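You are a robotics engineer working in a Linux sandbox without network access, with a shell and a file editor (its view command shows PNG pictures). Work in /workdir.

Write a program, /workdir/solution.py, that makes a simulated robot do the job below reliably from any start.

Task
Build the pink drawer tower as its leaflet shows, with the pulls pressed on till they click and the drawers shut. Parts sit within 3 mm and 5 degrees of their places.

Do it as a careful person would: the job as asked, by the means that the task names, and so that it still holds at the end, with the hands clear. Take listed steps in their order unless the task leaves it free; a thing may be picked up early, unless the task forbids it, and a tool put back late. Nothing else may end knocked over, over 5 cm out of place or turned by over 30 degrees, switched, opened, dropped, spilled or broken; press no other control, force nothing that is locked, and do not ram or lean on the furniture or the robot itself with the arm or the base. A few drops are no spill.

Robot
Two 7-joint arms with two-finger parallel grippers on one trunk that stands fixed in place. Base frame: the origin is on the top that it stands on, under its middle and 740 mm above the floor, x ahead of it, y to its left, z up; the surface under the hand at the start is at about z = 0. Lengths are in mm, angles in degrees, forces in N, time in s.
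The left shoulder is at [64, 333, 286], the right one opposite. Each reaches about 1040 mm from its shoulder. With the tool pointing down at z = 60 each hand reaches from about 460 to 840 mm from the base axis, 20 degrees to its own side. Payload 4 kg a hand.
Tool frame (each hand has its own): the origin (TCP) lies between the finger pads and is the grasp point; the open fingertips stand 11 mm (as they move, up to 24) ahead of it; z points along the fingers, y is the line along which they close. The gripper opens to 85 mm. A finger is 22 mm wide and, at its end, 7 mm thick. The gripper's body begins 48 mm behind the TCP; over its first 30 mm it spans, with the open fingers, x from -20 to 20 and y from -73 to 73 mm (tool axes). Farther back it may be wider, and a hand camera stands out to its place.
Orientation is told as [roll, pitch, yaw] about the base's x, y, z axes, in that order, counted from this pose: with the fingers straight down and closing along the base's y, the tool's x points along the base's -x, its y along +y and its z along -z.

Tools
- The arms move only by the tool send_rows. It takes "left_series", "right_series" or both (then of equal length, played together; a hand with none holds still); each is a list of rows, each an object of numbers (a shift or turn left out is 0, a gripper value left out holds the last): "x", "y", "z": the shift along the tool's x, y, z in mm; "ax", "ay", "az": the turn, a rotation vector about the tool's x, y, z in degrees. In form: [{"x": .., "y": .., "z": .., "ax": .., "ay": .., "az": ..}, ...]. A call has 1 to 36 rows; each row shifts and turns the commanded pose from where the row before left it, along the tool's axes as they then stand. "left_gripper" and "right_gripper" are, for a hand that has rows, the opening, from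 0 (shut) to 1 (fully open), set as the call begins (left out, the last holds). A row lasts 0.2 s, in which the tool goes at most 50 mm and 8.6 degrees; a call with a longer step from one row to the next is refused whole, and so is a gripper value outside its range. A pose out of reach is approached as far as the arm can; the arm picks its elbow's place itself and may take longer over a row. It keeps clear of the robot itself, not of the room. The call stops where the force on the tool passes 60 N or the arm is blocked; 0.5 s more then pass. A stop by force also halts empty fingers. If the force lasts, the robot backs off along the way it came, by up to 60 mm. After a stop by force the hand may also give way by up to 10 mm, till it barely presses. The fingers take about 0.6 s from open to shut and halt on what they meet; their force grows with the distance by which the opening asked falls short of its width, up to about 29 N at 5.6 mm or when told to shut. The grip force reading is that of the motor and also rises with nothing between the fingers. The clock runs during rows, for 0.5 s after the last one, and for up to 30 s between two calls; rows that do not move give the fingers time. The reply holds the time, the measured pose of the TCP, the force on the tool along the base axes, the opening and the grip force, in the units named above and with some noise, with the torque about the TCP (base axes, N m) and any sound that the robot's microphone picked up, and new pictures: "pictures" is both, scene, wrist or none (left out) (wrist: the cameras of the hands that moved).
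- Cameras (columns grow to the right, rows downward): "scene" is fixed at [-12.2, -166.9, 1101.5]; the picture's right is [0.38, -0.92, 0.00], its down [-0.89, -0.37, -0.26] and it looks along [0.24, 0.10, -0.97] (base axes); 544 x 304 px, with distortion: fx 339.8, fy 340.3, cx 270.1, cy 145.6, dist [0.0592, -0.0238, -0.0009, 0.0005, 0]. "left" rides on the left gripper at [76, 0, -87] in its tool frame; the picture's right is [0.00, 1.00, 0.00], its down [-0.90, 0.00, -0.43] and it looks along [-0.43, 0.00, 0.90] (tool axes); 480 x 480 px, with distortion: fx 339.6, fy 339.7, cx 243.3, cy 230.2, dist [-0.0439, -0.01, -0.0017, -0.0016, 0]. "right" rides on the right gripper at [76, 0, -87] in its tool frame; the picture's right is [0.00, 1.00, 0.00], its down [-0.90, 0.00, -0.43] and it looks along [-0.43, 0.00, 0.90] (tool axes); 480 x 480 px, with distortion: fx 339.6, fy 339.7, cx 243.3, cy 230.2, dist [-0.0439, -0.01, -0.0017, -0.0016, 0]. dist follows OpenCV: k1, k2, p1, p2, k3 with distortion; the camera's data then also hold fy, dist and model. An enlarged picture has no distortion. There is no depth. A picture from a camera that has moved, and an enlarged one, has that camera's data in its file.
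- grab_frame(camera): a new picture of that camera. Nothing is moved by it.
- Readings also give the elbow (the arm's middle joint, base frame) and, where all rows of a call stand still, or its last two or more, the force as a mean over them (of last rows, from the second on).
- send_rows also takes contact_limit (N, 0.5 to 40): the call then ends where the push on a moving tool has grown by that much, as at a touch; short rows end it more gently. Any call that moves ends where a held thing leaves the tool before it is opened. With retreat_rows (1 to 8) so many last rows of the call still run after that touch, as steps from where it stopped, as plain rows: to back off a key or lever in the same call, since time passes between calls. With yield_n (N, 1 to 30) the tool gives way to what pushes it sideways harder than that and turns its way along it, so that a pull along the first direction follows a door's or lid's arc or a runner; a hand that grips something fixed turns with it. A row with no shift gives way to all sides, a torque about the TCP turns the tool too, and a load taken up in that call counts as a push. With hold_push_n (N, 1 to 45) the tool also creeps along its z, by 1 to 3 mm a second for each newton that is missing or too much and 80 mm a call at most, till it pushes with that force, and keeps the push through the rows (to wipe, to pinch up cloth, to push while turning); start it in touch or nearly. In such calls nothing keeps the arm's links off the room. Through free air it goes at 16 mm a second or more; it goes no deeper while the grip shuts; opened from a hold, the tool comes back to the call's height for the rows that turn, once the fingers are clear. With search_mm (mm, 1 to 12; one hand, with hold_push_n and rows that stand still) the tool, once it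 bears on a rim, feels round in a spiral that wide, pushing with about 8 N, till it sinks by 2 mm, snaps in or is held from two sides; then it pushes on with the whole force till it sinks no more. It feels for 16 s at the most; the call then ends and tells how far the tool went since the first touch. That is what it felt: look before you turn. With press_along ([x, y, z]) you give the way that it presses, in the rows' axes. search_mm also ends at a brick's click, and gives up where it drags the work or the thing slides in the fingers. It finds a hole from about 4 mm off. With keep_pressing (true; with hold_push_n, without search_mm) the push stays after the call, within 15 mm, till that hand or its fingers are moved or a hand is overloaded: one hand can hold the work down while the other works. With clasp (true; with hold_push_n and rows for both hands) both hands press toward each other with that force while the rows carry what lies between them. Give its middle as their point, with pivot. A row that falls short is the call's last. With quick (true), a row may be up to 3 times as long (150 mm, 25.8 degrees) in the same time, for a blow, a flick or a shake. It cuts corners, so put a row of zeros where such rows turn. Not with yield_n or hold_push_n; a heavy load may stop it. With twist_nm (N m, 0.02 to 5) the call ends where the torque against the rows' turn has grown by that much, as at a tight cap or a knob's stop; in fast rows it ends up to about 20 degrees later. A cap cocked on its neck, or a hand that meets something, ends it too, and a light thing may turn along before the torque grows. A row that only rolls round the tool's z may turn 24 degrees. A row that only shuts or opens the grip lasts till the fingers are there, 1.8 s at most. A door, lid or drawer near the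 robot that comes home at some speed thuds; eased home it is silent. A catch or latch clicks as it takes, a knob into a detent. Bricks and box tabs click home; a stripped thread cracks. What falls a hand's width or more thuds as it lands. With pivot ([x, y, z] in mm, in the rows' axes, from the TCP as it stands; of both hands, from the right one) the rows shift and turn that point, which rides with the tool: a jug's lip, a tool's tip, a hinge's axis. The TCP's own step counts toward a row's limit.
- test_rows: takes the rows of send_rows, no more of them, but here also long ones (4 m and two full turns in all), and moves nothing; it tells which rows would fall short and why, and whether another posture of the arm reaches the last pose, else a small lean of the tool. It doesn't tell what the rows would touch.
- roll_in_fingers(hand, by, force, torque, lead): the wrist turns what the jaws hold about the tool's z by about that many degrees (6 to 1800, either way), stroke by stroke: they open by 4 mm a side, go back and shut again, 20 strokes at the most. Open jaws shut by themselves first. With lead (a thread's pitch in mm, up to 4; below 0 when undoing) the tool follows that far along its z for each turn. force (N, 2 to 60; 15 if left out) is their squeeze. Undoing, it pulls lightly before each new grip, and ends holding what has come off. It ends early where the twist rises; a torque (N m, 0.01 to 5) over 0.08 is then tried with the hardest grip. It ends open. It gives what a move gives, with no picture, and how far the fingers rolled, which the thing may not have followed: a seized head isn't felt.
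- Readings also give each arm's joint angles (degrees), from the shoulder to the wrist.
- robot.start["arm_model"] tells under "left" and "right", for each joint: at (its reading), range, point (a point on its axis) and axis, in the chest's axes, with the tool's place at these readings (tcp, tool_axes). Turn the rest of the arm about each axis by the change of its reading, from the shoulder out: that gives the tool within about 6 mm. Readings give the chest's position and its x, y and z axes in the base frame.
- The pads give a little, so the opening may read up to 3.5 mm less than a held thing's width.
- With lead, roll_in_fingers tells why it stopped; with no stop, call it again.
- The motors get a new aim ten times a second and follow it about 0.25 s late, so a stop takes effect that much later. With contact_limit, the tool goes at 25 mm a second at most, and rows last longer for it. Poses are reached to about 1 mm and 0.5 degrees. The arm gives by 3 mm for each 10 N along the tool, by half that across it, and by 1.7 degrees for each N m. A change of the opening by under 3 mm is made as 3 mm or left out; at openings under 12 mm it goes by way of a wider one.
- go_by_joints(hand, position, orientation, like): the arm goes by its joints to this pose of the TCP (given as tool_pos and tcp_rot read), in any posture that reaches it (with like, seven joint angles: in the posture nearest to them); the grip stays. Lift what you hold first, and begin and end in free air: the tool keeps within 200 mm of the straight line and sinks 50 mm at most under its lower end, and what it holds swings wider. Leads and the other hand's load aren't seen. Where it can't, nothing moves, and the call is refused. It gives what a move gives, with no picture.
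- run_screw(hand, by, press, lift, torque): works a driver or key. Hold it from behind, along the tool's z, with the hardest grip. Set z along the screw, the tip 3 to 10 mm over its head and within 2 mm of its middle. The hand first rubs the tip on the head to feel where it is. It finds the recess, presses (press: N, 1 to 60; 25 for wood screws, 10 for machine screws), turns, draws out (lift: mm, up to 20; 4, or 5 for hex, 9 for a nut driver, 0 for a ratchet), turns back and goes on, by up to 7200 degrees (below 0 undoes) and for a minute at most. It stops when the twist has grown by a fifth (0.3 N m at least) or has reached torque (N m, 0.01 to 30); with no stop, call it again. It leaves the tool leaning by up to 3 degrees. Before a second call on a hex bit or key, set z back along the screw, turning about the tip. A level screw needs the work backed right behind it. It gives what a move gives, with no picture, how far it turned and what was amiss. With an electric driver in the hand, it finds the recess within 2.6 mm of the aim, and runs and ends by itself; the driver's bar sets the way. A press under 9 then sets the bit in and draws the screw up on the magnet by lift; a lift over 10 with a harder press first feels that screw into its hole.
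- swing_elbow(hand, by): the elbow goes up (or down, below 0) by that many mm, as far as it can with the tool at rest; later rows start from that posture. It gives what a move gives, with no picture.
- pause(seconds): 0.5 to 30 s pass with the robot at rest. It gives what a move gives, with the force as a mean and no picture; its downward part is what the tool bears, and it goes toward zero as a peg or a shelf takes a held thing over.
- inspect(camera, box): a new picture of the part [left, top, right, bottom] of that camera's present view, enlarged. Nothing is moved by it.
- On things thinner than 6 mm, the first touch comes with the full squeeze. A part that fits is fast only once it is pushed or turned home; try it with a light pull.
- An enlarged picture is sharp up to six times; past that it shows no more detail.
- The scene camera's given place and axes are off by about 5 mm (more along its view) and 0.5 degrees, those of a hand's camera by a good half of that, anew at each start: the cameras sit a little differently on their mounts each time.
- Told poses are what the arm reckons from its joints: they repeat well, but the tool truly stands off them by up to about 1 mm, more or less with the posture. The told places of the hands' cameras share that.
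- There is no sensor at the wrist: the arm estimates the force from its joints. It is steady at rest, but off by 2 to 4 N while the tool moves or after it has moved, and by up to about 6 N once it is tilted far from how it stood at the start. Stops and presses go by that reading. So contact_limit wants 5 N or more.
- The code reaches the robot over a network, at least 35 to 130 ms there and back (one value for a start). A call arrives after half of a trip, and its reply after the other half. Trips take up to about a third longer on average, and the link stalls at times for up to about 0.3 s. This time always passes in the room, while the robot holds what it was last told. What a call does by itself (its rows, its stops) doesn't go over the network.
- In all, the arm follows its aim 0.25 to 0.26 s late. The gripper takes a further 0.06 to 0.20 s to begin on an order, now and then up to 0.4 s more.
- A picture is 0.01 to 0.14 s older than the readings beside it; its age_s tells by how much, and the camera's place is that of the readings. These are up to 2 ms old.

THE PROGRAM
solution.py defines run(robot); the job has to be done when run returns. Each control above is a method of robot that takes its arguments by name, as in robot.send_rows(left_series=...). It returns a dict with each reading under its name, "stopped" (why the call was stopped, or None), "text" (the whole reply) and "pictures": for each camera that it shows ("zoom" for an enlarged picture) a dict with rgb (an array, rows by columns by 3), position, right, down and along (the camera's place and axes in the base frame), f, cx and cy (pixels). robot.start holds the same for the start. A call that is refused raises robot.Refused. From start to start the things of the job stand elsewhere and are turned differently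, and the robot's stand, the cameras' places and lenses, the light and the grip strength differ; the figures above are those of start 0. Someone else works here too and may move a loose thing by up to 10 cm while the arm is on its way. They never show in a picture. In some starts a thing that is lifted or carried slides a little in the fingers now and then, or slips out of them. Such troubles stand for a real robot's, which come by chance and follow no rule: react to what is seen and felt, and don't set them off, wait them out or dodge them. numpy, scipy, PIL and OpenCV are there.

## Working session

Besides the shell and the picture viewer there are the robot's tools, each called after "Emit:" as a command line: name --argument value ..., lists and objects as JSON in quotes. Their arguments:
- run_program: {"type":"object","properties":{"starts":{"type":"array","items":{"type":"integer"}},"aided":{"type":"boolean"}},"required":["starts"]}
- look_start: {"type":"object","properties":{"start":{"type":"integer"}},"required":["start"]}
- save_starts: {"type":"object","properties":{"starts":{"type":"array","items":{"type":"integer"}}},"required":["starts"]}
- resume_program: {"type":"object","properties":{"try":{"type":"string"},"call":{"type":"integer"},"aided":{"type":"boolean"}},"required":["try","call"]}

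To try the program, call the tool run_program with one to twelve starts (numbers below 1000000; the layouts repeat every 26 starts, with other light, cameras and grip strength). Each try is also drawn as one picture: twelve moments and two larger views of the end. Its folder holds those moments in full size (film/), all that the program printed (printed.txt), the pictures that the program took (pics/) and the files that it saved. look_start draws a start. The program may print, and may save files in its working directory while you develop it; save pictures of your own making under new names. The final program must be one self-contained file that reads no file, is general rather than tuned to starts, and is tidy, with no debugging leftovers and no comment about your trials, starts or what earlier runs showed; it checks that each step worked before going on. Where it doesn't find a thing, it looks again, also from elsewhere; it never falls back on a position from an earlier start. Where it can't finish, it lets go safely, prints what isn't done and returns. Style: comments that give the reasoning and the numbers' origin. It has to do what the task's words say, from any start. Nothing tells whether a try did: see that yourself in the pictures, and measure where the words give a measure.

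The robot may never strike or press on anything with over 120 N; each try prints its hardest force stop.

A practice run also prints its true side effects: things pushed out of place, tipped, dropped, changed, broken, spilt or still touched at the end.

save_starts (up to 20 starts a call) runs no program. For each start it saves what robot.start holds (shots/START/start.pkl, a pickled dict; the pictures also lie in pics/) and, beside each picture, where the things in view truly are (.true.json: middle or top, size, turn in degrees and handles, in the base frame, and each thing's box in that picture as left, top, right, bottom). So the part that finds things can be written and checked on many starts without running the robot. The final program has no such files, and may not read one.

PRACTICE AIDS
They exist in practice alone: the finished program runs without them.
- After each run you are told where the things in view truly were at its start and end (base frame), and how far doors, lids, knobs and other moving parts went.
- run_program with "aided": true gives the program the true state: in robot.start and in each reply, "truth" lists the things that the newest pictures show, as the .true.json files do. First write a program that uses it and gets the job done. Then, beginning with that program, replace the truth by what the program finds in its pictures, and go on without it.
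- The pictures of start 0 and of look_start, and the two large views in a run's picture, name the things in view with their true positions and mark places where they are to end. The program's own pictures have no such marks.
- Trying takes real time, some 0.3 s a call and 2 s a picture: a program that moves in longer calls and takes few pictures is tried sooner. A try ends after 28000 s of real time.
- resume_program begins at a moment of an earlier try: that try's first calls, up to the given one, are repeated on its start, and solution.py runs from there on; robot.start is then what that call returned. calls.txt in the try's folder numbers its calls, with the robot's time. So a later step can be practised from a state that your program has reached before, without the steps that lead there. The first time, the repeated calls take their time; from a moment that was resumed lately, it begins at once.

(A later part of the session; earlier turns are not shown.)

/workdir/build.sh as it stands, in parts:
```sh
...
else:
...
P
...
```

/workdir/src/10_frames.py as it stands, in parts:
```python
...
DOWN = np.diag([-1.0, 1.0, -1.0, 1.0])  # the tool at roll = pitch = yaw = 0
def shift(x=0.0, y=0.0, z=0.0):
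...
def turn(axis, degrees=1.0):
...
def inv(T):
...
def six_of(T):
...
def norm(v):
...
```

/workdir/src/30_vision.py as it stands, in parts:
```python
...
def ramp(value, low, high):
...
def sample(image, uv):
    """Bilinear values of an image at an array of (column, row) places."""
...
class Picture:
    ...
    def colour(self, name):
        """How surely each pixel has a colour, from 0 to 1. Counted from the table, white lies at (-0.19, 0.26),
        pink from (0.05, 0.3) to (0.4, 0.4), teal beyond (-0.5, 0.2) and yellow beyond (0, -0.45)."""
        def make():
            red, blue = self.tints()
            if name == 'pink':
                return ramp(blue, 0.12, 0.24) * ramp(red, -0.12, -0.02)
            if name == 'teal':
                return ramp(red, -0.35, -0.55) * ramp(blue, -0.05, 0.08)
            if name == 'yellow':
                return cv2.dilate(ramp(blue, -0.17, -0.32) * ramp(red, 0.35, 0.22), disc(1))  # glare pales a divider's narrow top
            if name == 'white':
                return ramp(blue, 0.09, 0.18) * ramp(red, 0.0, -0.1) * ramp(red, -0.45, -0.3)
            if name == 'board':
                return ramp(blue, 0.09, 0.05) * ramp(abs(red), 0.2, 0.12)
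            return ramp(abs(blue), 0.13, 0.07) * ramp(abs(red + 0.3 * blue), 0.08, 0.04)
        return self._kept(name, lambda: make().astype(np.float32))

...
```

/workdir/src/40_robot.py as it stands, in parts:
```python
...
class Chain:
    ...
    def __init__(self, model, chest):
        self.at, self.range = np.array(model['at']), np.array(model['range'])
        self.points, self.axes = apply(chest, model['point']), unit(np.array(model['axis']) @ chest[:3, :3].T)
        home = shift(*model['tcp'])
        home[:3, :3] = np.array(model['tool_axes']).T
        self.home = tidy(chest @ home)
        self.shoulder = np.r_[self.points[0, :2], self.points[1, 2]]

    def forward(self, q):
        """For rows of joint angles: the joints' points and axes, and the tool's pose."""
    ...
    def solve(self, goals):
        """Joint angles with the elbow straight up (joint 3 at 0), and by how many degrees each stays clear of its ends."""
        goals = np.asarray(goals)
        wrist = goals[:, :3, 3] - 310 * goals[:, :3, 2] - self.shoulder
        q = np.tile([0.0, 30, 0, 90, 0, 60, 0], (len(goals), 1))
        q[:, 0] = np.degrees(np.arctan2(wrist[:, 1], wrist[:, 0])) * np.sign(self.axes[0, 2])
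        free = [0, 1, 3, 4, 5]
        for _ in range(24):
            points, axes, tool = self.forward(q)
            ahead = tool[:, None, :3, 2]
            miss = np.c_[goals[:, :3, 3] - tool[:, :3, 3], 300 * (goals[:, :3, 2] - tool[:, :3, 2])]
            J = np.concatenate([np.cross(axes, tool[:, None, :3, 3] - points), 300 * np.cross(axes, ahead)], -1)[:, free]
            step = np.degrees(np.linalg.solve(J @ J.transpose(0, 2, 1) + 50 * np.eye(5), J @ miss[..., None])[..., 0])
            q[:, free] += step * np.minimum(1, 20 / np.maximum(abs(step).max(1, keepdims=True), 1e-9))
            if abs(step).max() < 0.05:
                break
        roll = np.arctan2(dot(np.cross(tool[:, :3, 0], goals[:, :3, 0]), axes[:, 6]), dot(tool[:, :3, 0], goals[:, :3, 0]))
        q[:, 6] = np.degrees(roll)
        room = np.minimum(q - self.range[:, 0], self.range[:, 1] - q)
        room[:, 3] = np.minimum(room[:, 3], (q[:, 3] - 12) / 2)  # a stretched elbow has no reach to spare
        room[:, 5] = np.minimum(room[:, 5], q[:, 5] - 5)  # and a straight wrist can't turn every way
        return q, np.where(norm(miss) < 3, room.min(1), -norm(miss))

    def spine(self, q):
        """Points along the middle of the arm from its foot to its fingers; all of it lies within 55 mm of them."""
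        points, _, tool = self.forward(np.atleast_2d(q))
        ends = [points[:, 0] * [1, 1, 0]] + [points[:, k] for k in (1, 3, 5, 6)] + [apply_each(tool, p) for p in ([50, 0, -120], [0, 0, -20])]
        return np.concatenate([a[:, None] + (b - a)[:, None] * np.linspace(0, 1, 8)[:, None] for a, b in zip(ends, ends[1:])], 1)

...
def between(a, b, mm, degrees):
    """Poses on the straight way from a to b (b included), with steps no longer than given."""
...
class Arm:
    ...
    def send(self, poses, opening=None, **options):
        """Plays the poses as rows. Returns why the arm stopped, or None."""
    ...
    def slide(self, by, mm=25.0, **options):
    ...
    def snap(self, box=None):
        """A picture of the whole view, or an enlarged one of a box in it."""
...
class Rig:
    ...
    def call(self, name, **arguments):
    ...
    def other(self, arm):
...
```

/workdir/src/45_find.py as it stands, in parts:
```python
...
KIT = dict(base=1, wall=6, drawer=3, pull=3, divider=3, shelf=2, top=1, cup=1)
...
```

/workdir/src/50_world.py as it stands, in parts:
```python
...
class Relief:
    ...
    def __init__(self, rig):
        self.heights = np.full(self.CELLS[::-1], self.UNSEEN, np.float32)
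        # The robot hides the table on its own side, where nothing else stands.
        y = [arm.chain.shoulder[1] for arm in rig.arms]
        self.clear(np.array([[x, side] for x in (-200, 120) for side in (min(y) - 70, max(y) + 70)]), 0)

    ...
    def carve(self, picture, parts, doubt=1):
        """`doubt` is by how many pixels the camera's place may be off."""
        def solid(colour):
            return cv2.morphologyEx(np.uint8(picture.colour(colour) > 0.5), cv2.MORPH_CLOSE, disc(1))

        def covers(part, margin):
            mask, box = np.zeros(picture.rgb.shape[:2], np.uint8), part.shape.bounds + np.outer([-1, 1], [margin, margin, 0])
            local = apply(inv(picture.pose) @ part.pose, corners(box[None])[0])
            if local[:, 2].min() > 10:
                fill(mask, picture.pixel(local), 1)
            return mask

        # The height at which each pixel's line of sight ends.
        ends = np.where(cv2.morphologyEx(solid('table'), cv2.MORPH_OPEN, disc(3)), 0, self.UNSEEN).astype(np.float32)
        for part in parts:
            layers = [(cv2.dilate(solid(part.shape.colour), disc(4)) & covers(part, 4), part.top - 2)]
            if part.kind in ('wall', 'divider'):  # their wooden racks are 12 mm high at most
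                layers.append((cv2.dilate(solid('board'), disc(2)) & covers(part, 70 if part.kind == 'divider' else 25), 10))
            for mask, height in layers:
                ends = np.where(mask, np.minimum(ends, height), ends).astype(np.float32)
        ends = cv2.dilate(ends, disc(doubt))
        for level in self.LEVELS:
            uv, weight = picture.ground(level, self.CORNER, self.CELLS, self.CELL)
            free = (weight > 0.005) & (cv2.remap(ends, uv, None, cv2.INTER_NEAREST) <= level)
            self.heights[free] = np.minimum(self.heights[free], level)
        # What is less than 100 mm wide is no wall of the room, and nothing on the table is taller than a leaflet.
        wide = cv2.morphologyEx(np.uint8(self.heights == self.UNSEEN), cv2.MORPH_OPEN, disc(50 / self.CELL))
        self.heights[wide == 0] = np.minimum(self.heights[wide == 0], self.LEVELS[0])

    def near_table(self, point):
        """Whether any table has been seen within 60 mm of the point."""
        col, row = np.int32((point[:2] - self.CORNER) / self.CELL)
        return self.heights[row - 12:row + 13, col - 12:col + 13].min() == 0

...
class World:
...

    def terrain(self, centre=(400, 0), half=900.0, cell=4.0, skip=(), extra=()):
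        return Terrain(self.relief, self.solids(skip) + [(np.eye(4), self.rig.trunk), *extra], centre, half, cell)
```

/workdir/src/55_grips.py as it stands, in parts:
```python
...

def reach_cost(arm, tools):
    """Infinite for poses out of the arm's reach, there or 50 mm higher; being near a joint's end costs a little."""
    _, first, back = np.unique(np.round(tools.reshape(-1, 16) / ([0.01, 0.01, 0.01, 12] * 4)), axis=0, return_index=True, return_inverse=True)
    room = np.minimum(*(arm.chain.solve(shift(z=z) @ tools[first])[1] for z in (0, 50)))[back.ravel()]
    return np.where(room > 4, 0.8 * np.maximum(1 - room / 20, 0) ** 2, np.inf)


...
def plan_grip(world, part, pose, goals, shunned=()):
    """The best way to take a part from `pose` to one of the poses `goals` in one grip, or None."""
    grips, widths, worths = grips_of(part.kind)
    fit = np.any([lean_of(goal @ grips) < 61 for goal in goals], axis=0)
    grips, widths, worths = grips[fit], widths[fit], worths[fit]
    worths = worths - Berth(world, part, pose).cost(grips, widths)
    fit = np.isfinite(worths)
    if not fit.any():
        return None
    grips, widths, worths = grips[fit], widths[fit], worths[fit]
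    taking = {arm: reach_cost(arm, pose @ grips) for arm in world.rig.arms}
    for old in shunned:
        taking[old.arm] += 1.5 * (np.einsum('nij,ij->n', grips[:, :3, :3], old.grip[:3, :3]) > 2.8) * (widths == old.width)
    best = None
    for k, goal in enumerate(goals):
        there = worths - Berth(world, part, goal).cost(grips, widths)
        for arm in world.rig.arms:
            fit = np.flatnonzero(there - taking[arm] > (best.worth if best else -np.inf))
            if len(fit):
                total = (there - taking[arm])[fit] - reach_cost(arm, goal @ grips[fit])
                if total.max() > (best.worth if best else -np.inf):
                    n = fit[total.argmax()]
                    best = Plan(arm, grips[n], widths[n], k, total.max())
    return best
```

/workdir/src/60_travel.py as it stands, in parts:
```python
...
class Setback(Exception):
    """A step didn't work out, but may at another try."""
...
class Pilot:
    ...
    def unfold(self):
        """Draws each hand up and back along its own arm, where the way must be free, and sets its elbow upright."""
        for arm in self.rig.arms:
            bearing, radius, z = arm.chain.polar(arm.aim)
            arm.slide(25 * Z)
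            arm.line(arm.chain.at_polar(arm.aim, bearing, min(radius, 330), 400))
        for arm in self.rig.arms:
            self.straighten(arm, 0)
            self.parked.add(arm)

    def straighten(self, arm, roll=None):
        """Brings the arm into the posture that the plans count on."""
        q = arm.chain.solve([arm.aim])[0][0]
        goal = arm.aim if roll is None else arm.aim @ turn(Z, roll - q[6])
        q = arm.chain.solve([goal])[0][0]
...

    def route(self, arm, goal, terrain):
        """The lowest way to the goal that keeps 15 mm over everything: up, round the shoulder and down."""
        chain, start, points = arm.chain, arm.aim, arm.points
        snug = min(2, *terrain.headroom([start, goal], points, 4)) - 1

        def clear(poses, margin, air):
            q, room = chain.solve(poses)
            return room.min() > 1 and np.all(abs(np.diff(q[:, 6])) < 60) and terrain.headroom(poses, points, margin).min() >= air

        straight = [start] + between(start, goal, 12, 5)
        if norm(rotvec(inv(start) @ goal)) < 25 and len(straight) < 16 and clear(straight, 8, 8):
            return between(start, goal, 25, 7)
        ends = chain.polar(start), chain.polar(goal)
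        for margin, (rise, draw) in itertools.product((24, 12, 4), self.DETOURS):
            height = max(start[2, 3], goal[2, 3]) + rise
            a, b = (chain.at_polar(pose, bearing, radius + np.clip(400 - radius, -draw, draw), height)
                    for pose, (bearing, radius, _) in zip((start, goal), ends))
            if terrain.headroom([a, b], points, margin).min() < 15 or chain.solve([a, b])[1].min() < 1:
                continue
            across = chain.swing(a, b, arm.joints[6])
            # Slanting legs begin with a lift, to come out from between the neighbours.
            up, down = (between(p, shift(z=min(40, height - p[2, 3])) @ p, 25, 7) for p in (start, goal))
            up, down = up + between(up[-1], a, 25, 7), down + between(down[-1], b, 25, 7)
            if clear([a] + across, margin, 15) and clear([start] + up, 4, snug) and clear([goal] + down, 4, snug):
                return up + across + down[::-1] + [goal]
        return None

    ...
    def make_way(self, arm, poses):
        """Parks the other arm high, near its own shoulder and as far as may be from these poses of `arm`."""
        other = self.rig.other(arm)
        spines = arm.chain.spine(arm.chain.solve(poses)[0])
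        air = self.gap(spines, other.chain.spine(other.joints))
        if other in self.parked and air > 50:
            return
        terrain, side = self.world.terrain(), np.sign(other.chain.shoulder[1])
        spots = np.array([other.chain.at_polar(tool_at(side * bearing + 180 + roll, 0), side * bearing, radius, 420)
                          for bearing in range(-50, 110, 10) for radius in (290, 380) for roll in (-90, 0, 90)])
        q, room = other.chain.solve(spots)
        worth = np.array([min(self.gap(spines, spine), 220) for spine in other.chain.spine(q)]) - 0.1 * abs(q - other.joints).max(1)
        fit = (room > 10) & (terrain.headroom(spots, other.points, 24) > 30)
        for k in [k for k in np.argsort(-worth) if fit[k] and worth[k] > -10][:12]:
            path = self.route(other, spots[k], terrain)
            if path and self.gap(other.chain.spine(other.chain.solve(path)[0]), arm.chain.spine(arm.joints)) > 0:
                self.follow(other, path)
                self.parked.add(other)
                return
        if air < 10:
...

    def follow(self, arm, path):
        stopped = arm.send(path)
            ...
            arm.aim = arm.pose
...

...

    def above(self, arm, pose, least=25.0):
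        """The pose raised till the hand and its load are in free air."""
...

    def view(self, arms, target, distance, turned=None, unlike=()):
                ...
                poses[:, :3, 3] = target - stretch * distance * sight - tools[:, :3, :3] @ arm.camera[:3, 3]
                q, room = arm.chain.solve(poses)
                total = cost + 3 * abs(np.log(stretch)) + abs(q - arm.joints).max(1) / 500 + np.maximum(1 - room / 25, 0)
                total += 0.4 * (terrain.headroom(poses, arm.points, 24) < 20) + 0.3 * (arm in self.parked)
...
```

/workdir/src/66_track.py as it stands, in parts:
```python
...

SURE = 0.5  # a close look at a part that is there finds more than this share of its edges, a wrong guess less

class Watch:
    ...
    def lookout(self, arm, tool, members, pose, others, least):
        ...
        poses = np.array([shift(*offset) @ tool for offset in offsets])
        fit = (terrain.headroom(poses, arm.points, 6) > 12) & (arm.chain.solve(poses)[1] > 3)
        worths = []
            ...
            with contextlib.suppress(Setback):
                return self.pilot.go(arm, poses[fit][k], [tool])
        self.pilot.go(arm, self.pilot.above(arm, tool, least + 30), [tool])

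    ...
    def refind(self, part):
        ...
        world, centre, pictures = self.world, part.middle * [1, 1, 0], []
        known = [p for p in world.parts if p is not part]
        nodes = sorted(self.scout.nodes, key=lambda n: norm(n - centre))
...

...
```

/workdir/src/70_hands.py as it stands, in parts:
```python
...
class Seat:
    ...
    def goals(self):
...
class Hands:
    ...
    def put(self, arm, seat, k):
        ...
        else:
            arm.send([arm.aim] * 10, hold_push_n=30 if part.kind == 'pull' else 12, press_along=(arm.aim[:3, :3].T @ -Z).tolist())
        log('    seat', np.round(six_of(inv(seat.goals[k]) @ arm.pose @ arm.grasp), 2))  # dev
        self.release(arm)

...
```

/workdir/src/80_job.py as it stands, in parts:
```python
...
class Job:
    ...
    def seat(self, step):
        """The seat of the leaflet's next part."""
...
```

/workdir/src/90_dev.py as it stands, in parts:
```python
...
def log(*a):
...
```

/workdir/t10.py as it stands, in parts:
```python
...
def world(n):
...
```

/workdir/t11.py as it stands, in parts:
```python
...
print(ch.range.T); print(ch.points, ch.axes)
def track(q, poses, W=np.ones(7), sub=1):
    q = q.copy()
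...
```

View /workdir/tmp/a.png

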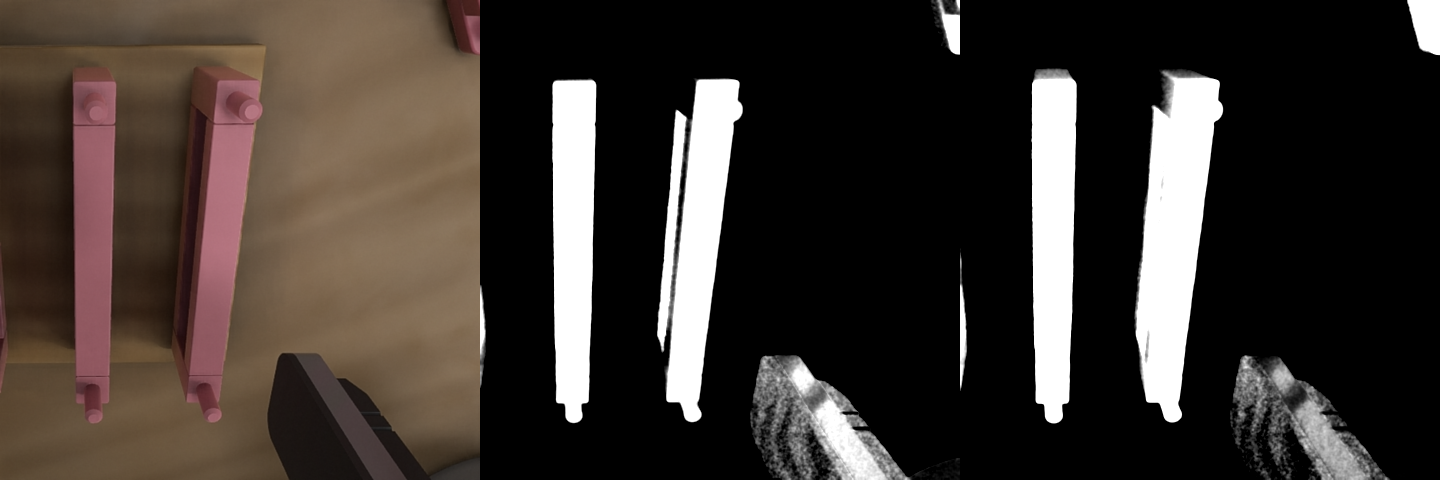

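```bash
cd /workdir && cat > ed.py <<'E'
def sub(f, a, b):
    import glob
    f = glob.glob(f'/workdir/src/{f}*')[0]
    s = open(f).read(); assert s.count(a) == 1, (f, a, s.count(a)); open(f, 'w').write(s.replace(a, b))
def cut(f, a, b, new):
    """Replaces from the start of a up to the start of b."""
    import glob
    f = glob.glob(f'/workdir/src/{f}*')[0]
    s = open(f).read(); assert s.count(a) == 1, (f, a, s.count(a)); i = s.index(a); j = s.index(b, i + 1) if b else len(s)
    open(f, 'w').write(s[:i] + new + s[j:])
E
python3 - <<'E'
from ed import *
sub('30', "return ramp(blue, 0.12, 0.24) * ramp(red, -0.12, -0.02)", "return ramp(blue + 0.8 * red, 0.13, 0.25) * ramp(red, -0.12, -0.02)")
sub('30', "pink from (0.05, 0.3) to (0.4, 0.4), teal", "pink at (0.25, 0.3), or (0.3, 0) where the table lights it, teal")
sub('40', '''    def spine(self, q):''', '''    def track(self, q, poses):
        """The joint angles at each of the poses, from each row of q on. Rows move the joints as little as can be,
        so the elbow drifts aside as the hand turns."""
        q, out = np.array(q, float, ndmin=2), []
        for pose in poses:
            for _ in range(2):
                points, axes, tool = self.forward(q)
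                miss = np.c_[pose[:3, 3] - tool[:, :3, 3], Rotation.from_matrix(pose[:3, :3] @ tool[:, :3, :3].transpose(0, 2, 1)).as_rotvec()]
                J = np.concatenate([np.cross(axes, tool[:, None, :3, 3] - points), axes], -1).transpose(0, 2, 1)
                q = q + np.degrees(np.linalg.pinv(J) @ miss[..., None])[..., 0]
            out.append(q)
        return np.stack(out, 1)

    def postures(self, pose):
        """Joint angles for one pose with the elbow straight up, and ever farther to either side."""
        out = [self.solve([pose])[0][0]]
        for side in (-1, 1):
            q = out[0]
            for _ in range(3):
                points, axes, tool = (a[0] for a in self.forward(q[None]))
                J = np.c_[np.cross(axes, tool[:3, 3] - points), axes].T
                idle = np.linalg.svd(J)[2][-1]
                q = self.track(q + 16 * side * idle * np.sign(idle[2]), [pose])[0, 0]
                out.append(q)
        return np.array(out)[[0, 1, 4, 2, 5, 3, 6]]

    def slack(self, q):
        """By how many degrees the joints stay clear of their ends."""
        slack = np.minimum(q - self.range[:, 0], self.range[:, 1] - q)
        slack[:, 3] = np.minimum(slack[:, 3], (q[:, 3] - 12) / 2)  # a stretched elbow has no reach to spare
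        slack[:, 5] = np.minimum(slack[:, 5], q[:, 5] - 5)  # and a straight wrist can't turn every way
        return slack.min(1)

    def spine(self, q):''')
cut('40', "        room = np.minimum(q - self.range[:, 0]", "    def track(", "        return q, np.where(norm(miss) < 3, self.slack(q), -norm(miss))\n\n")
sub('40', "        self.shoulder = np.r_[", "        self.handed = np.sign(self.axes[6] @ self.home[:3, 2])  # the arms' joints count opposite ways\n        self.shoulder = np.r_[")
sub('50', "(min(y) - 70, max(y) + 70)", "(min(y) - 100, max(y) + 100)")
sub('50', '''    def near_table(self, point):''', '''    def from_walls(self, points):
        """How far points are from the room's walls, the leaflets and what has not been seen."""
        if self.measured is not self.heights:
            self.measured = self.heights
            self.distances = self.CELL * cv2.distanceTransform(np.uint8(self.heights < self.UNSEEN), cv2.DIST_L2, cv2.DIST_MASK_PRECISE)
        return sample(self.distances, (points[..., :2] - self.CORNER) / self.CELL)

    def near_table(self, point):''')
sub('50', "        self.heights = np.full(self.CELLS[::-1], self.UNSEEN, np.float32)\n", "        self.heights = np.full(self.CELLS[::-1], self.UNSEEN, np.float32)\n        self.measured = self.distances = None\n")
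sub('50', "        self.heights[wide == 0] = np.minimum(self.heights[wide == 0], self.LEVELS[0])\n", "        self.heights = np.where(wide, self.heights, np.minimum(self.heights, self.LEVELS[0]))\n")
sub('50', '''    def terrain(self, centre=(400, 0)''', '''    def elbow_room(self, arm, q):
        """The air between the arm and the room's walls; it is 65 mm thick up to the elbow and 50 mm at the wrist."""
        return (self.relief.from_walls(arm.chain.spine(q)[:, 8:32]) - np.interp(np.arange(24), [9, 15], [65, 50])).min(1)

    def reach(self, arm, poses):
        """Joint angles for the poses, and their slack; 2 mm of elbow room beyond the first 10 count as one degree."""
        q, slack = arm.chain.solve(poses)
        return q, np.minimum(slack, (self.elbow_room(arm, q) - 10) / 2)

    def terrain(self, centre=(400, 0)''')
sub('55', "def reach_cost(arm, tools):", "def reach_cost(world, arm, tools):")
sub('55', "arm.chain.solve(shift(z=z) @ tools[first])[1]", "world.reach(arm, shift(z=z) @ tools[first])[1]")
sub('55', "reach_cost(arm, pose @ grips)", "reach_cost(world, arm, pose @ grips)")
sub('55', "reach_cost(arm, goal @ grips[fit])", "reach_cost(world, arm, goal @ grips[fit])")
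cut('60', "        for arm in self.rig.arms:\n            self.straighten(arm, 0)", "    def route(", '''        for arm in self.rig.arms:
            goal = arm.aim @ turn(Z, -arm.chain.handed * arm.chain.solve([arm.aim])[0][0, 6])
            self.take_posture(arm, goal, arm.chain.solve([goal])[0][0])
            self.parked.add(arm)

    def take_posture(self, arm, pose, q):
        angles = Rotation.from_matrix((pose @ DOWN)[:3, :3]).as_euler('xyz', degrees=True)
        with contextlib.suppress(self.rig.robot.Refused):
            self.rig.call('go_by_joints', hand=arm.name, position=pose[:3, 3].tolist(), orientation=angles.tolist(), like=q.tolist())
        arm.aim = arm.pose

''')
sub('60', "            q, room = chain.solve(poses)\n            return room.min() > 1", "            q, room = self.world.reach(arm, poses)\n            return room.min() > min(1, room[0] - 1)")
sub('60', "or chain.solve([a, b])[1].min() < 1:", "or self.world.reach(arm, [a, b])[1].min() < 1:")
sub('60', "q, room = other.chain.solve(spots)", "q, room = self.world.reach(other, spots)")
sub('60', "q, room = arm.chain.solve(poses)\n                total", "q, room = self.world.reach(arm, poses)\n                total")
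cut('60', "    def follow(self, arm, path):", "    def above(", '''    def safe_run(self, arm, postures, poses):
        """For each posture: through how many of the poses the elbow stays high and off the walls, and the joints off their ends."""
        q = arm.chain.track(postures, poses).reshape(-1, 7)
        least = min(14, self.world.elbow_room(arm, arm.joints)[0] - 2)
        sideways = abs(np.sin(np.radians(q[:, 1])) * np.sin(np.radians(q[:, 2])))
        safe = (self.world.elbow_room(arm, q) > least) & (arm.chain.slack(q) > 1) & (sideways < 0.3)
        return np.cumprod(safe.reshape(-1, len(poses)), axis=1).sum(1)

    def follow(self, arm, path, beyond=()):
        """Goes along a path, and on the way sets the elbow anew before it drifts too far.
        The last posture also serves for the poses `beyond`."""
        poses, fresh = path + list(beyond), False
        while poses:
            run = self.safe_run(arm, arm.joints, poses)[0]
            if run < min(len(poses), 6) and not fresh:
                postures = arm.chain.postures(arm.aim)
                postures = postures[self.world.elbow_room(arm, postures) > 14]
                runs, fresh = self.safe_run(arm, postures, poses) if len(postures) else [0], True
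                if max(runs) > run:
                    self.take_posture(arm, arm.aim, postures[np.argmax(runs)])
                continue
            ahead = len(poses) - len(beyond)
            if ahead == 0 and (run == len(poses) or fresh):
                break
            if run == 0:
                raise Setback(f'the {arm.name} elbow has no room')
            leg = poses[:min(ahead, run if run == len(poses) else max(1, run - 2))]
            if not leg:
                beyond = poses = poses[:5]
                continue
            stopped = arm.send(leg)
            miss = six_of(inv(arm.pose) @ leg[-1])
            if stopped or norm(miss[:3]) > 5 or norm(miss[3:]) > 3:
                arm.aim = arm.pose
                raise Setback(f'the {arm.name} arm did not arrive: {stopped}')
            poses, fresh = poses[len(leg):], False

    def go(self, arm, goal, then=None):
        """Takes the arm to a pose in free air, from which it may go straight on to the pose `then`."""
        path = self.route(arm, goal, self.world.terrain())
        if path is None:
            raise Setback(f'no way for the {arm.name} arm')
        beyond = [] if then is None else between(goal, then, norm((then - goal)[:3, 3]) / 2.5 + 1, 180)
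        self.make_way(arm, [arm.aim] + path + beyond)
        self.parked.discard(arm)
        self.follow(arm, path, beyond)

''')
sub('60', """            if not leg:
                beyond = poses = poses[:5]
                continue
""", "")
sub('66', "(arm.chain.solve(poses)[1] > 3)", "(self.world.reach(arm, poses)[1] > 3)")
s=open('src/66_track.py').read().replace(', [tool])', ', tool)').replace('SURE = 0.5','SURE = 0.4'); open('src/66_track.py','w').write(s)
s=open('src/70_hands.py').read().replace(', [tool])', ', tool)'); open('src/70_hands.py','w').write(s)
sub('66', "known = [p for p in world.parts if p is not part]", "known = [p for p in world.parts if p is not part and p.kind in KIT]")
E
./build.sh 7
```

```text
(no output)
```

Emit:
run_program --starts '[21]'

```text
start 21: the program ran to its end; ended at 523 s after 270 calls; force stops 0; side effects: none; picture: runs/015_start21/film.png
truly, at the start (base frame, mm): tower base middle [296.0, -73.0, 9.0], turned 6.0 degrees; side wall middle [222.0, 79.0, 33.0], turned -114.0 degrees; side wall middle [238.0, 116.0, 33.0], turned -114.0 degrees; tower drawer middle [313.0, -194.0, 15.0], turned 87.0 degrees; drawer divider middle [411.0, -324.0, 17.0], turned -90.0 degrees; tower shelf middle [455.0, 58.0, 9.0], turned -98.0 degrees; side wall middle [254.0, 153.0, 33.0], turned -114.0 degrees; side wall middle [270.0, 189.0, 33.0], turned -114.0 degrees; tower drawer middle [289.0, -305.0, 15.0], turned -90.0 degrees; drawer divider middle [455.0, -324.0, 17.0], turned -90.0 degrees; tower shelf middle [496.0, 310.0, 9.0], turned 138.0 degrees; side wall middle [287.0, 226.0, 33.0], turned -114.0 degrees; side wall middle [303.0, 262.0, 33.0], turned -114.0 degrees; tower drawer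 middle [454.0, -195.0, 15.0], turned -90.0 degrees; drawer divider middle [499.0, -324.0, 17.0], turned -90.0 degrees; tower top middle [435.0, -77.0, 8.0], turned 4.0 degrees
truly, at the end (base frame, mm): tower base middle [297.0, -72.0, 9.0], turned 5.0 degrees; side wall middle [252.0, -76.0, 34.0], turned -175.0 degrees; side wall middle [342.0, -68.0, 34.0], turned -175.0 degrees; tower drawer middle [297.0, -79.0, 24.0], turned 5.0 degrees; drawer divider middle [296.0, -73.0, 26.0], turned -175.0 degrees; tower shelf middle [297.0, -72.0, 52.0], turned 5.0 degrees; side wall middle [254.0, 153.0, 33.0], turned -114.0 degrees; side wall middle [270.0, 189.0, 33.0], turned -114.0 degrees; tower drawer middle [289.0, -305.0, 15.0], turned -90.0 degrees; drawer divider middle [455.0, -324.0, 17.0], turned -90.0 degrees; tower shelf middle [496.0, 310.0, 9.0], turned 138.0 degrees; side wall middle [287.0, 226.0, 33.0], turned -114.0 degrees; side wall middle [303.0, 262.0, 33.0], turned -114.0 degrees; tower drawer middle [454.0, -195.0, 15.0], turned -90.0 degrees; drawer divider middle [499.0, -324.0, 17.0], turned -90.0 degrees; tower top middle [435.0, -77.0, 8.0], turned 4.0 degrees
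```

```bash
cd /workdir && W=150 ./lg 015 1 | sed -e 's/doubt.*//' ; grep -c leant runs/015*/log.txt; grep -c go_by runs/015*/log.txt
```

```text
[ 109 204] === checkpoint 1 at call 83
[ 109 204] PLAN wall [223. 80. 32.] right width 12 worth -0.21 leans 0 0
[ 111 209] fit f002 see_wall match 0.63 seen 398 
[ 111 209] merits [150] moved [-0.2 0.5 -0.6 -0. 0. 0.1]
[ 120 228] fit f003 hand_wall match 0.62 seen 167 
[ 120 228] slid [-0.93 -0.22 0.67 -0.14 0.07 0.37]
[ 120 228] fit f004 tower match 0.53 seen 602 
[ 120 228] tower moved [ 2.07 0.86 -0.99 -0.21 0.25 0.09]
[ 124 236] . send_ r 6 {'contact_limit': 8.0} [253.6, -77.7, 47.9] [-0.1, -0.3, 95.7] F [1.1, -0.4, 2.3] w 11.6 q [52, 29, 0, 130, -1, 20, -136] {'sto
[ 124 236] seat [-0.2 -0.62 1.06 -0.15 0.21 -0.09]
[ 125 239] seat [-0.11 -0.52 1.06 -0.15 0.11 -0.19]
[ 128 243] fit f005 tower match 0.75 seen 391 
[ 128 243] tower moved [-0.42 -0.83 0.78 0.08 -0.02 -0.07]
[ 128 243] fit f006 check_wall match 0.64 seen 394 
[ 128 243] CHECK wall [ 0.02 0.14 0.47 -0.31 0.03 0.02]
[ 128 243] === checkpoint 2 at call 111
[ 129 243] PLAN wall [240. 115. 33.] right width 12 worth -0.15 leans 0 0
[ 131 248] fit f007 see_wall match 0.73 seen 393 
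[ 131 248] merits [189] moved [ 1.4 2.2 -1.5 -0. 0.1 -0.4]
[ 139 267] fit f008 hand_wall match 0.47 seen 168 
[ 139 267] slid [0.02 0.11 0.76 0.02 0.45 0.47]
[ 139 267] fit f009 tower match 0.68 seen 636 
[ 139 267] tower moved [-0.18 0.06 0.34 -0.05 0.08 -0.05]
[ 143 276] . send_ r 6 {'contact_limit': 8.0} [343.3, -68.2, 48.0] [-0.1, 0.1, 95.6] F [0.4, -0.4, -0.1] w 11.6 q [43, 34, 1, 118, -1, 28, -126] {'sto
[ 143 276] seat [ 0.53 -0.01 -0.16 -0.24 -0.29 -0.21]
[ 145 278] seat [ 0.63 0.3 -0.26 -0.04 0.01 0.29]
[ 148 284] fit f010 tower match 0.68 seen 606 
[ 148 284] tower moved [ 0.2 -0.03 -0.24 -0.07 -0.03 0.09]
[ 148 284] fit f011 check_wall match 0.59 seen 392 
[ 148 284] CHECK wall [ 0.27 -0.09 0.94 -0.28 -0.65 0.03]
[ 148 284] === checkpoint 3 at call 141
[ 149 284] PLAN drawer [ 314. -194. 15.] right width 2.8 worth -0.2 leans 0 0
[ 151 288] fit f012 see_drawer match 0.65 seen 748 
[ 151 288] merits [299, 276] moved [-0.2 0.3 -0.1 -0. 0.2 0.1]
[ 168 319] fit f013 hand_drawer match 0.57 seen 274 
[ 168 319] slid [ 0.62 -0.14 -0.01 0.19 -0.19 0.51]
[ 168 319] fit f014 tower match 0.52 seen 747 
[ 168 319] tower moved [-0.04 -0.29 0.86 0.05 0.21 -0.02]
[ 175 330] . send_ r 20 {'contact_limit': 8.0} [304.3, -131.2, 47.7] [0.0, 0.5, 5.7] F [1.8, -0.3, -0.5] w 2.7 q [19, 33, -27, 129, 34, 25, 112] {'sto
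[ 175 330] seat [-0.44 -5.42 0.11 0.07 -0.24 0.03]
[ 176 332] seat [-0.75 0.46 0.73 -0.03 -0.14 0.03]
[ 178 336] fit f015 tower match 0.57 seen 570 
[ 178 336] tower moved [ 0.13 0.89 0.07 -0.01 -0.26 -0.14]
[ 179 336] fit f016 check_drawer match 0.58 seen 602 
[ 179 336] CHECK drawer [-0.81 0.23 -0.01 0.34 0.56 0.11]
[ 179 336] === checkpoint 4 at call 171
[ 186 359] fit f017 see_pull match 0.67 seen 222 
[ 186 359] merits [93, -39, -26, -38, 2, -37, -14, -31] moved [-0.7 1.5 -0.8 0.8 -1.6 0.3]
[ 192 369] fit f018 see_pull match 0.42 seen 237 
[ 192 369] merits [39, -32, -24, -26, -3, -36, -27, -37] moved [ 0.3 1. 1.1 -0.1 -0.4 1.2]
[ 198 383] fit f019 see_pull match 0.39 seen 219 
[ 198 383] merits [32, -36, -18, -30, -6, -33, -20, -35] moved [-1.4 0.5 1.3 -1.4 -1.6 0.6]
[ 199 383] PLAN pull [ 689. -379. 5.] right width 26.0 worth -2.56 leans 15 15
[ 203 391] fit f020 see_pull match 0.42 seen 112 
[ 203 391] merits [19, -19, -14, -17, -4, -18, -6, -16] moved [-1.5 0.4 0. -0. 0. 0.1]
[ 212 415] fit f021 hand_pull match 0.46 seen 69 
[ 212 415] slid [-0.94 -0.02 -0.47 -0.08 2.02 0.09]
[ 212 415] fit f022 tower match 0.51 seen 520 
[ 212 415] tower moved [ 0.31 -0.17 -0.2 0.02 0.02 0.28]
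[ 212 415] fit f023 host match 0.40 seen 471 
[ 212 415] drawer moved [-1.98 -0.15 -0.02 -0.03 0.1 -0.06]
[ 216 424] . send_ r 7 {'contact_limit': 8.0} [303.6, -141.4, 55.1] [0.6, 12.6, 96.0] F [1.7, 2.0, 0.1] w 25.9 q [60, 32, 18, 124, 0, 33, -128] {'stop
[ 216 424] seat [ 0.5 0.85 5.4 0.1 -0.09 -0.02]
[ 219 426] TEXT heard: snap
[ 219 426] seat [ 0.88 -2.44 -9.34 0.3 -0.28 -0.28]
[ 223 433] fit f024 tower match 0.57 seen 533 
[ 223 433] tower moved [-0.69 0.49 0.21 0.04 -0.07 -0.42]
[ 224 433] fit f025 check_pull match 0.52 seen 97 
[ 224 433] CHECK pull [ 4.09 0.15 -6.82 0.14 -1.35 -0.4 ]
[ 224 433] === checkpoint 5 at call 218
[ 225 433] PLAN divider [ 412. -324. 18.] right width 3.0 worth -0.04 leans 0 1
[ 227 438] fit f026 see_divider match 0.65 seen 119 
[ 227 438] merits [48] moved [-0.9 -0.1 -0.1 0. -0. 0. ]
[ 241 464] fit f027 hand_divider match 0.57 seen 65 
[ 241 464] slid [-1.1 0.04 2.54 0.03 0.03 -0. ]
[ 242 464] fit f028 tower match 0.64 seen 526 
[ 242 464] tower moved [-0.11 0.73 -0.05 0.02 0.15 -0.02]
[ 242 464] fit f029 host match 0.60 seen 554 
[ 242 464] drawer moved [ 2.24 -1.41 0.29 -0.05 0.03 -0.38]
[ 248 474] . send_ r 13 {'contact_limit': 8.0} [295.9, -73.4, 48.0] [0.5, 0.3, 4.9] F [0.3, -0.6, 0.0] w 2.4 q [32, 34, -20, 124, 25, 26, 114] {'stopp
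[ 248 474] seat [-0.46 -0.02 1.77 -0.07 -0.54 -0.07]
[ 251 477] seat [-0.11 0.27 1.47 -0.17 -0.24 0.03]
[ 254 481] fit f030 tower match 0.67 seen 561 
[ 254 481] tower moved [-0.37 -0. -0.27 0.02 -0.04 -0.12]
[ 254 481] fit f031 check_divider match 0.41 seen 191 
[ 254 481] CHECK divider [-0.18 0.57 0.84 0.46 -0.47 0.03]
[ 254 481] === checkpoint 6 at call 243
[ 254 481] PLAN shelf [456. 59. 9.] right width 19.5 worth -0.38 leans 0 0
[ 257 488] fit f032 see_shelf match 0.55 seen 825 
[ 257 488] merits [246, 170] moved [ 1. -0.2 -0.2 -0.1 -0.1 -0.2]
[ 266 506] fit f033 hand_shelf match 0.58 seen 375 
[ 266 506] slid [-0.57 -0.03 -0.3 0.82 -0.04 0.14]
[ 266 506] fit f034 tower match 0.58 seen 889 
[ 266 506] tower moved [ 0.84 -0.59 0.35 -0.04 -0.26 -0.07]
[ 271 516] . send_ r 8 {'contact_limit': 8.0} [302.0, -117.8, 68.1] [1.0, -0.1, 5.3] F [0.4, 0.6, 0.1] w 20.0 q [29, 27, -15, 128, 14, 25, 130] {'stop
[ 271 516] seat [ 0.41 -0.32 0.15 -0.08 0.02 0.04]
[ 274 518] seat [ 0.51 -0.23 0.05 -0.08 0.02 0.04]
[ 277 523] fit f035 tower match 0.46 seen 103 
[ 277 523] tower moved [-0.01 0.32 0.16 -0. 0.18 0.17]
[ 278 523] fit f036 check_shelf match 0.57 seen 785 
[ 278 523] CHECK shelf [-0.11 -0.68 -0.41 0.4 -0.22 -0.07]
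[ 278 523] === checkpoint 7 at call 270
0
11
```

View /workdir/runs/015_start21/film.png

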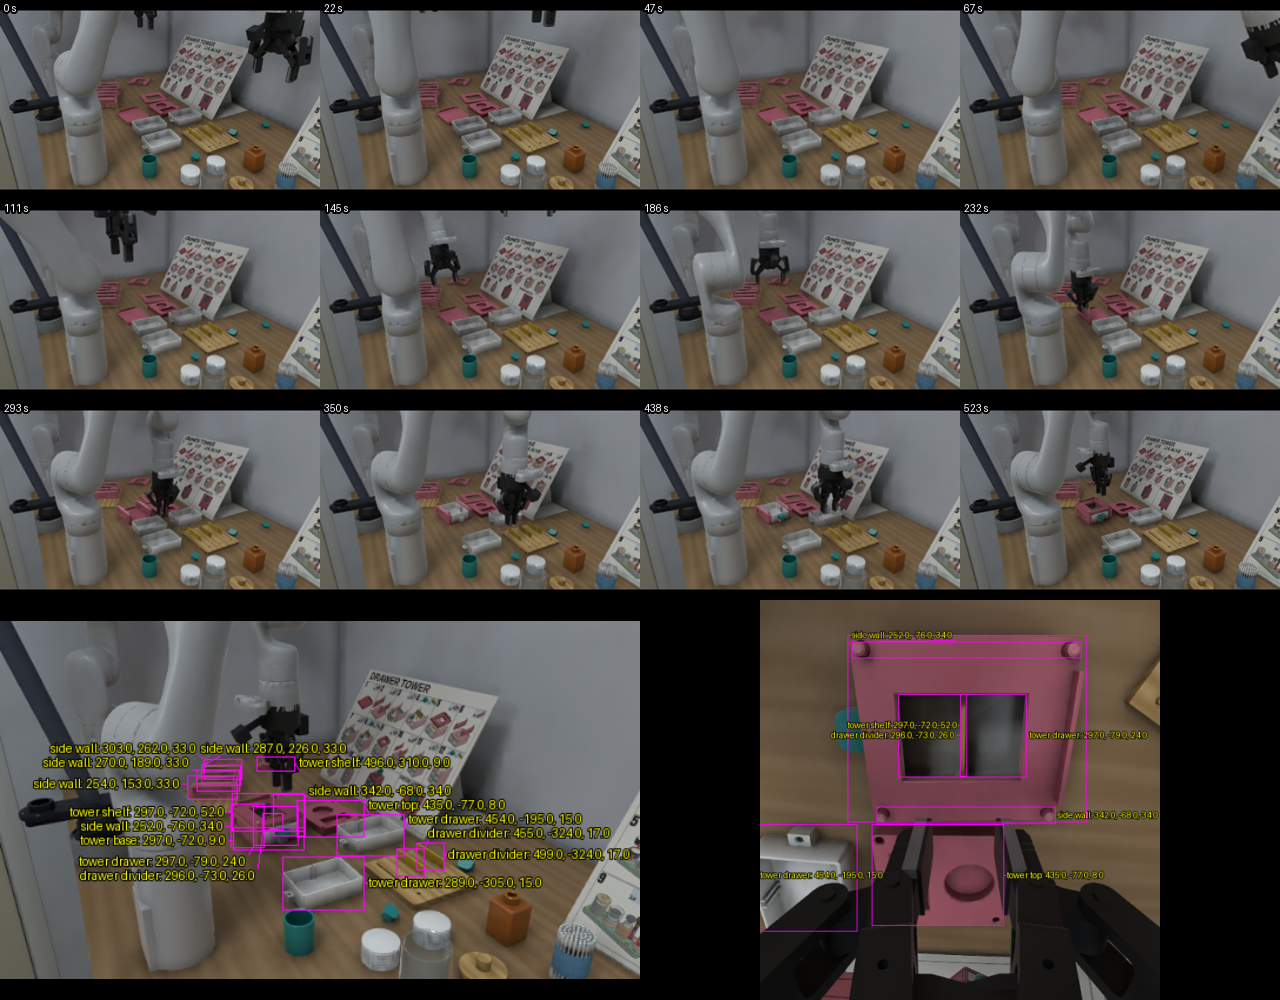

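```bash
cd /workdir && W=260 ./lg -c 015 4 4 | sed -n '/f021/,$p' | grep -e send_ -e TEXT | sed -e 's/q \[[^]]*\]//'; python3 mont.py tmp/a.png 3 480 runs/015_start21/f0{18_see_pull0,20,21,23,25,27}*.jpg
```

```text
[ 213 417] . send_ r 3 [302.7, -141.7, 90.6] [0.6, 13.0, 95.9] F [0.8, -0.1, -1.0] w 25.9  
[ 214 418] . send_ r 3 [303.3, -142.1, 62.2] [0.6, 13.0, 95.9] F [1.6, -0.5, -0.3] w 25.9  
[ 214 419] . send_ r 2 [303.1, -142.5, 62.1] [0.7, 12.3, 95.9] F [1.1, -0.3, -0.4] w 25.9  
[ 214 420] . send_ r 2 [303.1, -142.4, 62.1] [0.6, 13.0, 95.9] F [0.1, 0.1, -1.2] w 25.9  
[ 215 421] . send_ r 2 [303.2, -142.4, 62.1] [1.0, 12.7, 96.5] F [-0.3, 0.5, -0.7] w 25.9  
[ 215 422] . send_ r 2 [303.4, -142.1, 63.1] [0.5, 12.6, 96.0] F [-0.2, 0.5, -1.2] w 25.9  
[ 216 424] . send_ r 7 {'contact_limit': 8.0} [303.6, -141.4, 55.1] [0.6, 12.6, 96.0] F [1.7, 2.0, 0.1] w 25.9  {'stopped in row 5 (right hand)': "the force on the tool changed by as much as was asked; the commanded pose now lie
[ 219 426] . send_ r 10 {'hold_push_n': 30, 'press_along': [-0.21814324139654254, -0.010219589646448188, 0.9758632518034827]} [304.0, -144.7, 40.3] [0.4, 12.4, 95.7] F [0.0, -8.9, 28.9] w 25.9  {'heard': 'snap'} 
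[ 219 426] TEXT heard: snap
[ 221 429] . send_ r 4 {'right_gripper': 0.42} [304.0, -144.9, 41.6] [0.3, 12.5, 95.7] F [1.2, 0.9, -1.4] w 35.9  
[ 221 430] . send_ r 2 [302.5, -141.7, 76.6] [0.3, 12.4, 95.7] F [0.9, 0.3, -1.6] w 35.9  
[ 222 431] . send_ r 2 [303.2, -138.8, 101.6] [0.3, 12.4, 95.7] F [0.3, 1.1, -0.9] w 35.9  
[ 222 433] . send_ r 3 [255.2, -111.4, 111.2] [0.2, 12.5, 95.7] F [0.0, 0.3, -0.8] w 35.9  
```

View /workdir/tmp/a.png

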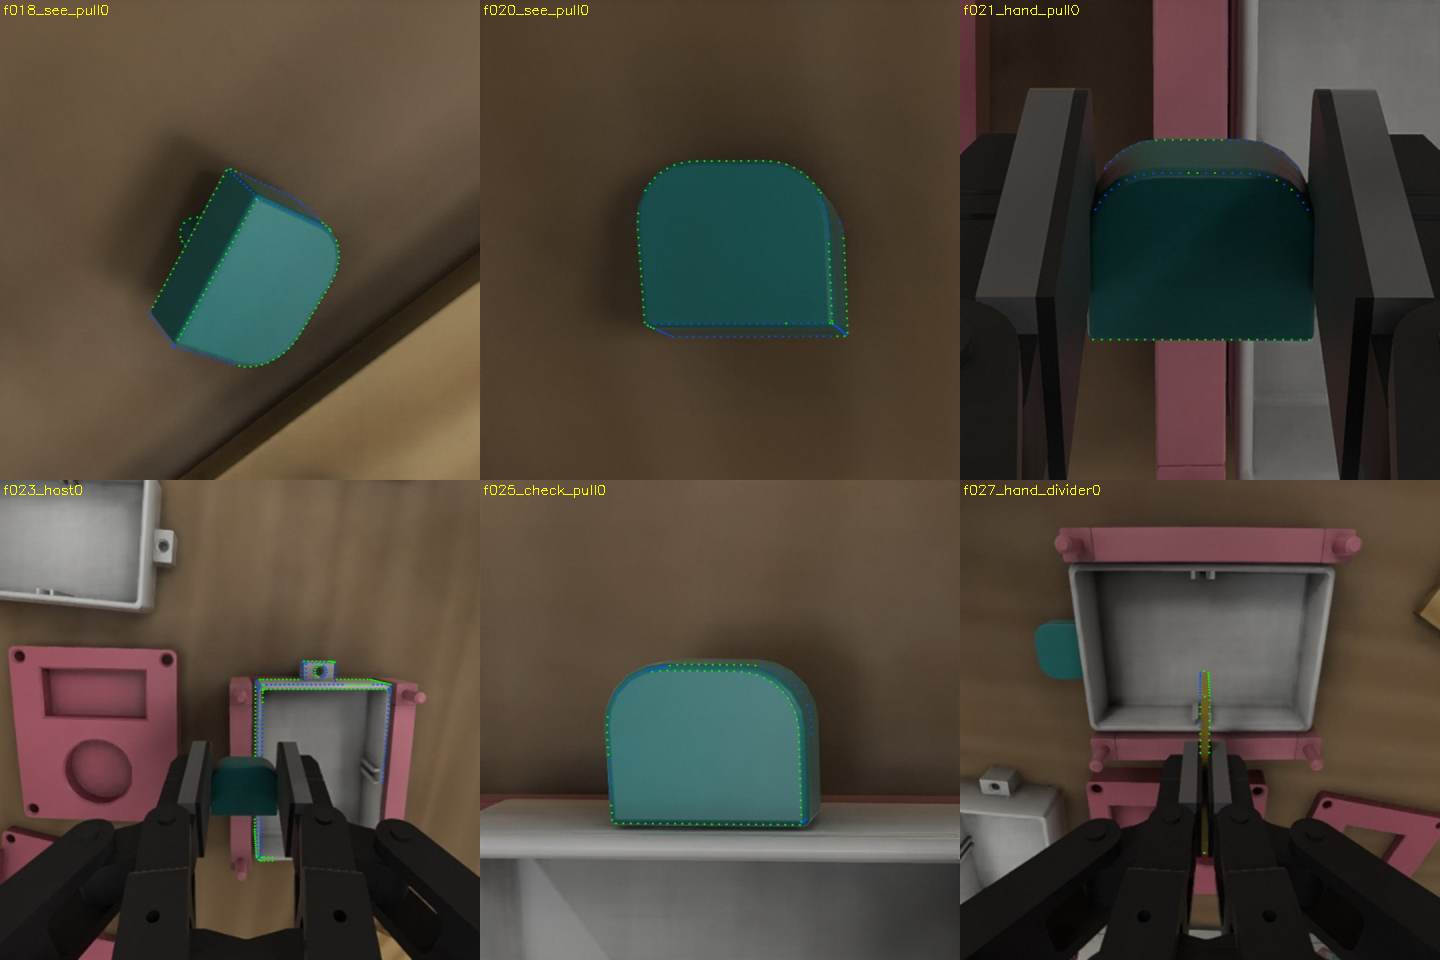

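```bash
cd /workdir && cp src/70_hands.py tmp/70.bak && python3 - <<'E'
from ed import *
sub('70', """        else:
            arm.send([arm.aim] * 10""", """        elif part.kind == 'pull':
            other = world.rig.other(arm)
            for n in range(10):
                arm.slide(-2 * Z)
                log('    seat', np.round(six_of(inv(seat.goals[k]) @ arm.pose @ arm.grasp), 2))
                arm.snap([140, 160, 340, 360])
        else:
            arm.send([arm.aim] * 10""")
E
./build.sh 5 015 4; cp tmp/70.bak src/70_hands.py
```

```text
resume runs/015_start21 call 171
```

Emit:
resume_program --try "015_start21" --call 171

```text
start 21: the program ran to its end; ended at 435 s after 62 calls; force stops 0; side effects: none; picture: runs/016_start21/film.png
truly, at the start (base frame, mm): tower base middle [296.0, -73.0, 9.0], turned 6.0 degrees; side wall middle [222.0, 79.0, 33.0], turned -114.0 degrees; side wall middle [238.0, 116.0, 33.0], turned -114.0 degrees; tower drawer middle [313.0, -194.0, 15.0], turned 87.0 degrees; drawer divider middle [411.0, -324.0, 17.0], turned -90.0 degrees; tower shelf middle [455.0, 58.0, 9.0], turned -98.0 degrees; side wall middle [254.0, 153.0, 33.0], turned -114.0 degrees; side wall middle [270.0, 189.0, 33.0], turned -114.0 degrees; tower drawer middle [289.0, -305.0, 15.0], turned -90.0 degrees; drawer divider middle [455.0, -324.0, 17.0], turned -90.0 degrees; tower shelf middle [496.0, 310.0, 9.0], turned 138.0 degrees; side wall middle [287.0, 226.0, 33.0], turned -114.0 degrees; side wall middle [303.0, 262.0, 33.0], turned -114.0 degrees; tower drawer middle [454.0, -195.0, 15.0], turned -90.0 degrees; drawer divider middle [499.0, -324.0, 17.0], turned -90.0 degrees; tower top middle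 [435.0, -77.0, 8.0], turned 4.0 degrees
truly, at the end (base frame, mm): tower base middle [297.0, -71.0, 9.0], turned 5.0 degrees; side wall middle [252.0, -75.0, 34.0], turned -175.0 degrees; side wall middle [342.0, -67.0, 34.0], turned -174.0 degrees; tower drawer middle [297.0, -78.0, 24.0], turned 5.0 degrees; drawer divider middle [411.0, -324.0, 17.0], turned -90.0 degrees; tower shelf middle [455.0, 58.0, 9.0], turned -98.0 degrees; side wall middle [254.0, 153.0, 33.0], turned -114.0 degrees; side wall middle [270.0, 189.0, 33.0], turned -114.0 degrees; tower drawer middle [289.0, -305.0, 15.0], turned -90.0 degrees; drawer divider middle [455.0, -324.0, 17.0], turned -90.0 degrees; tower shelf middle [496.0, 310.0, 9.0], turned 138.0 degrees; side wall middle [287.0, 226.0, 33.0], turned -114.0 degrees; side wall middle [303.0, 262.0, 33.0], turned -114.0 degrees; tower drawer middle [454.0, -195.0, 15.0], turned -90.0 degrees; drawer divider middle [499.0, -324.0, 17.0], turned -90.0 degrees; tower top middle [435.0, -77.0, 8.0], turned 4.0 degrees
```

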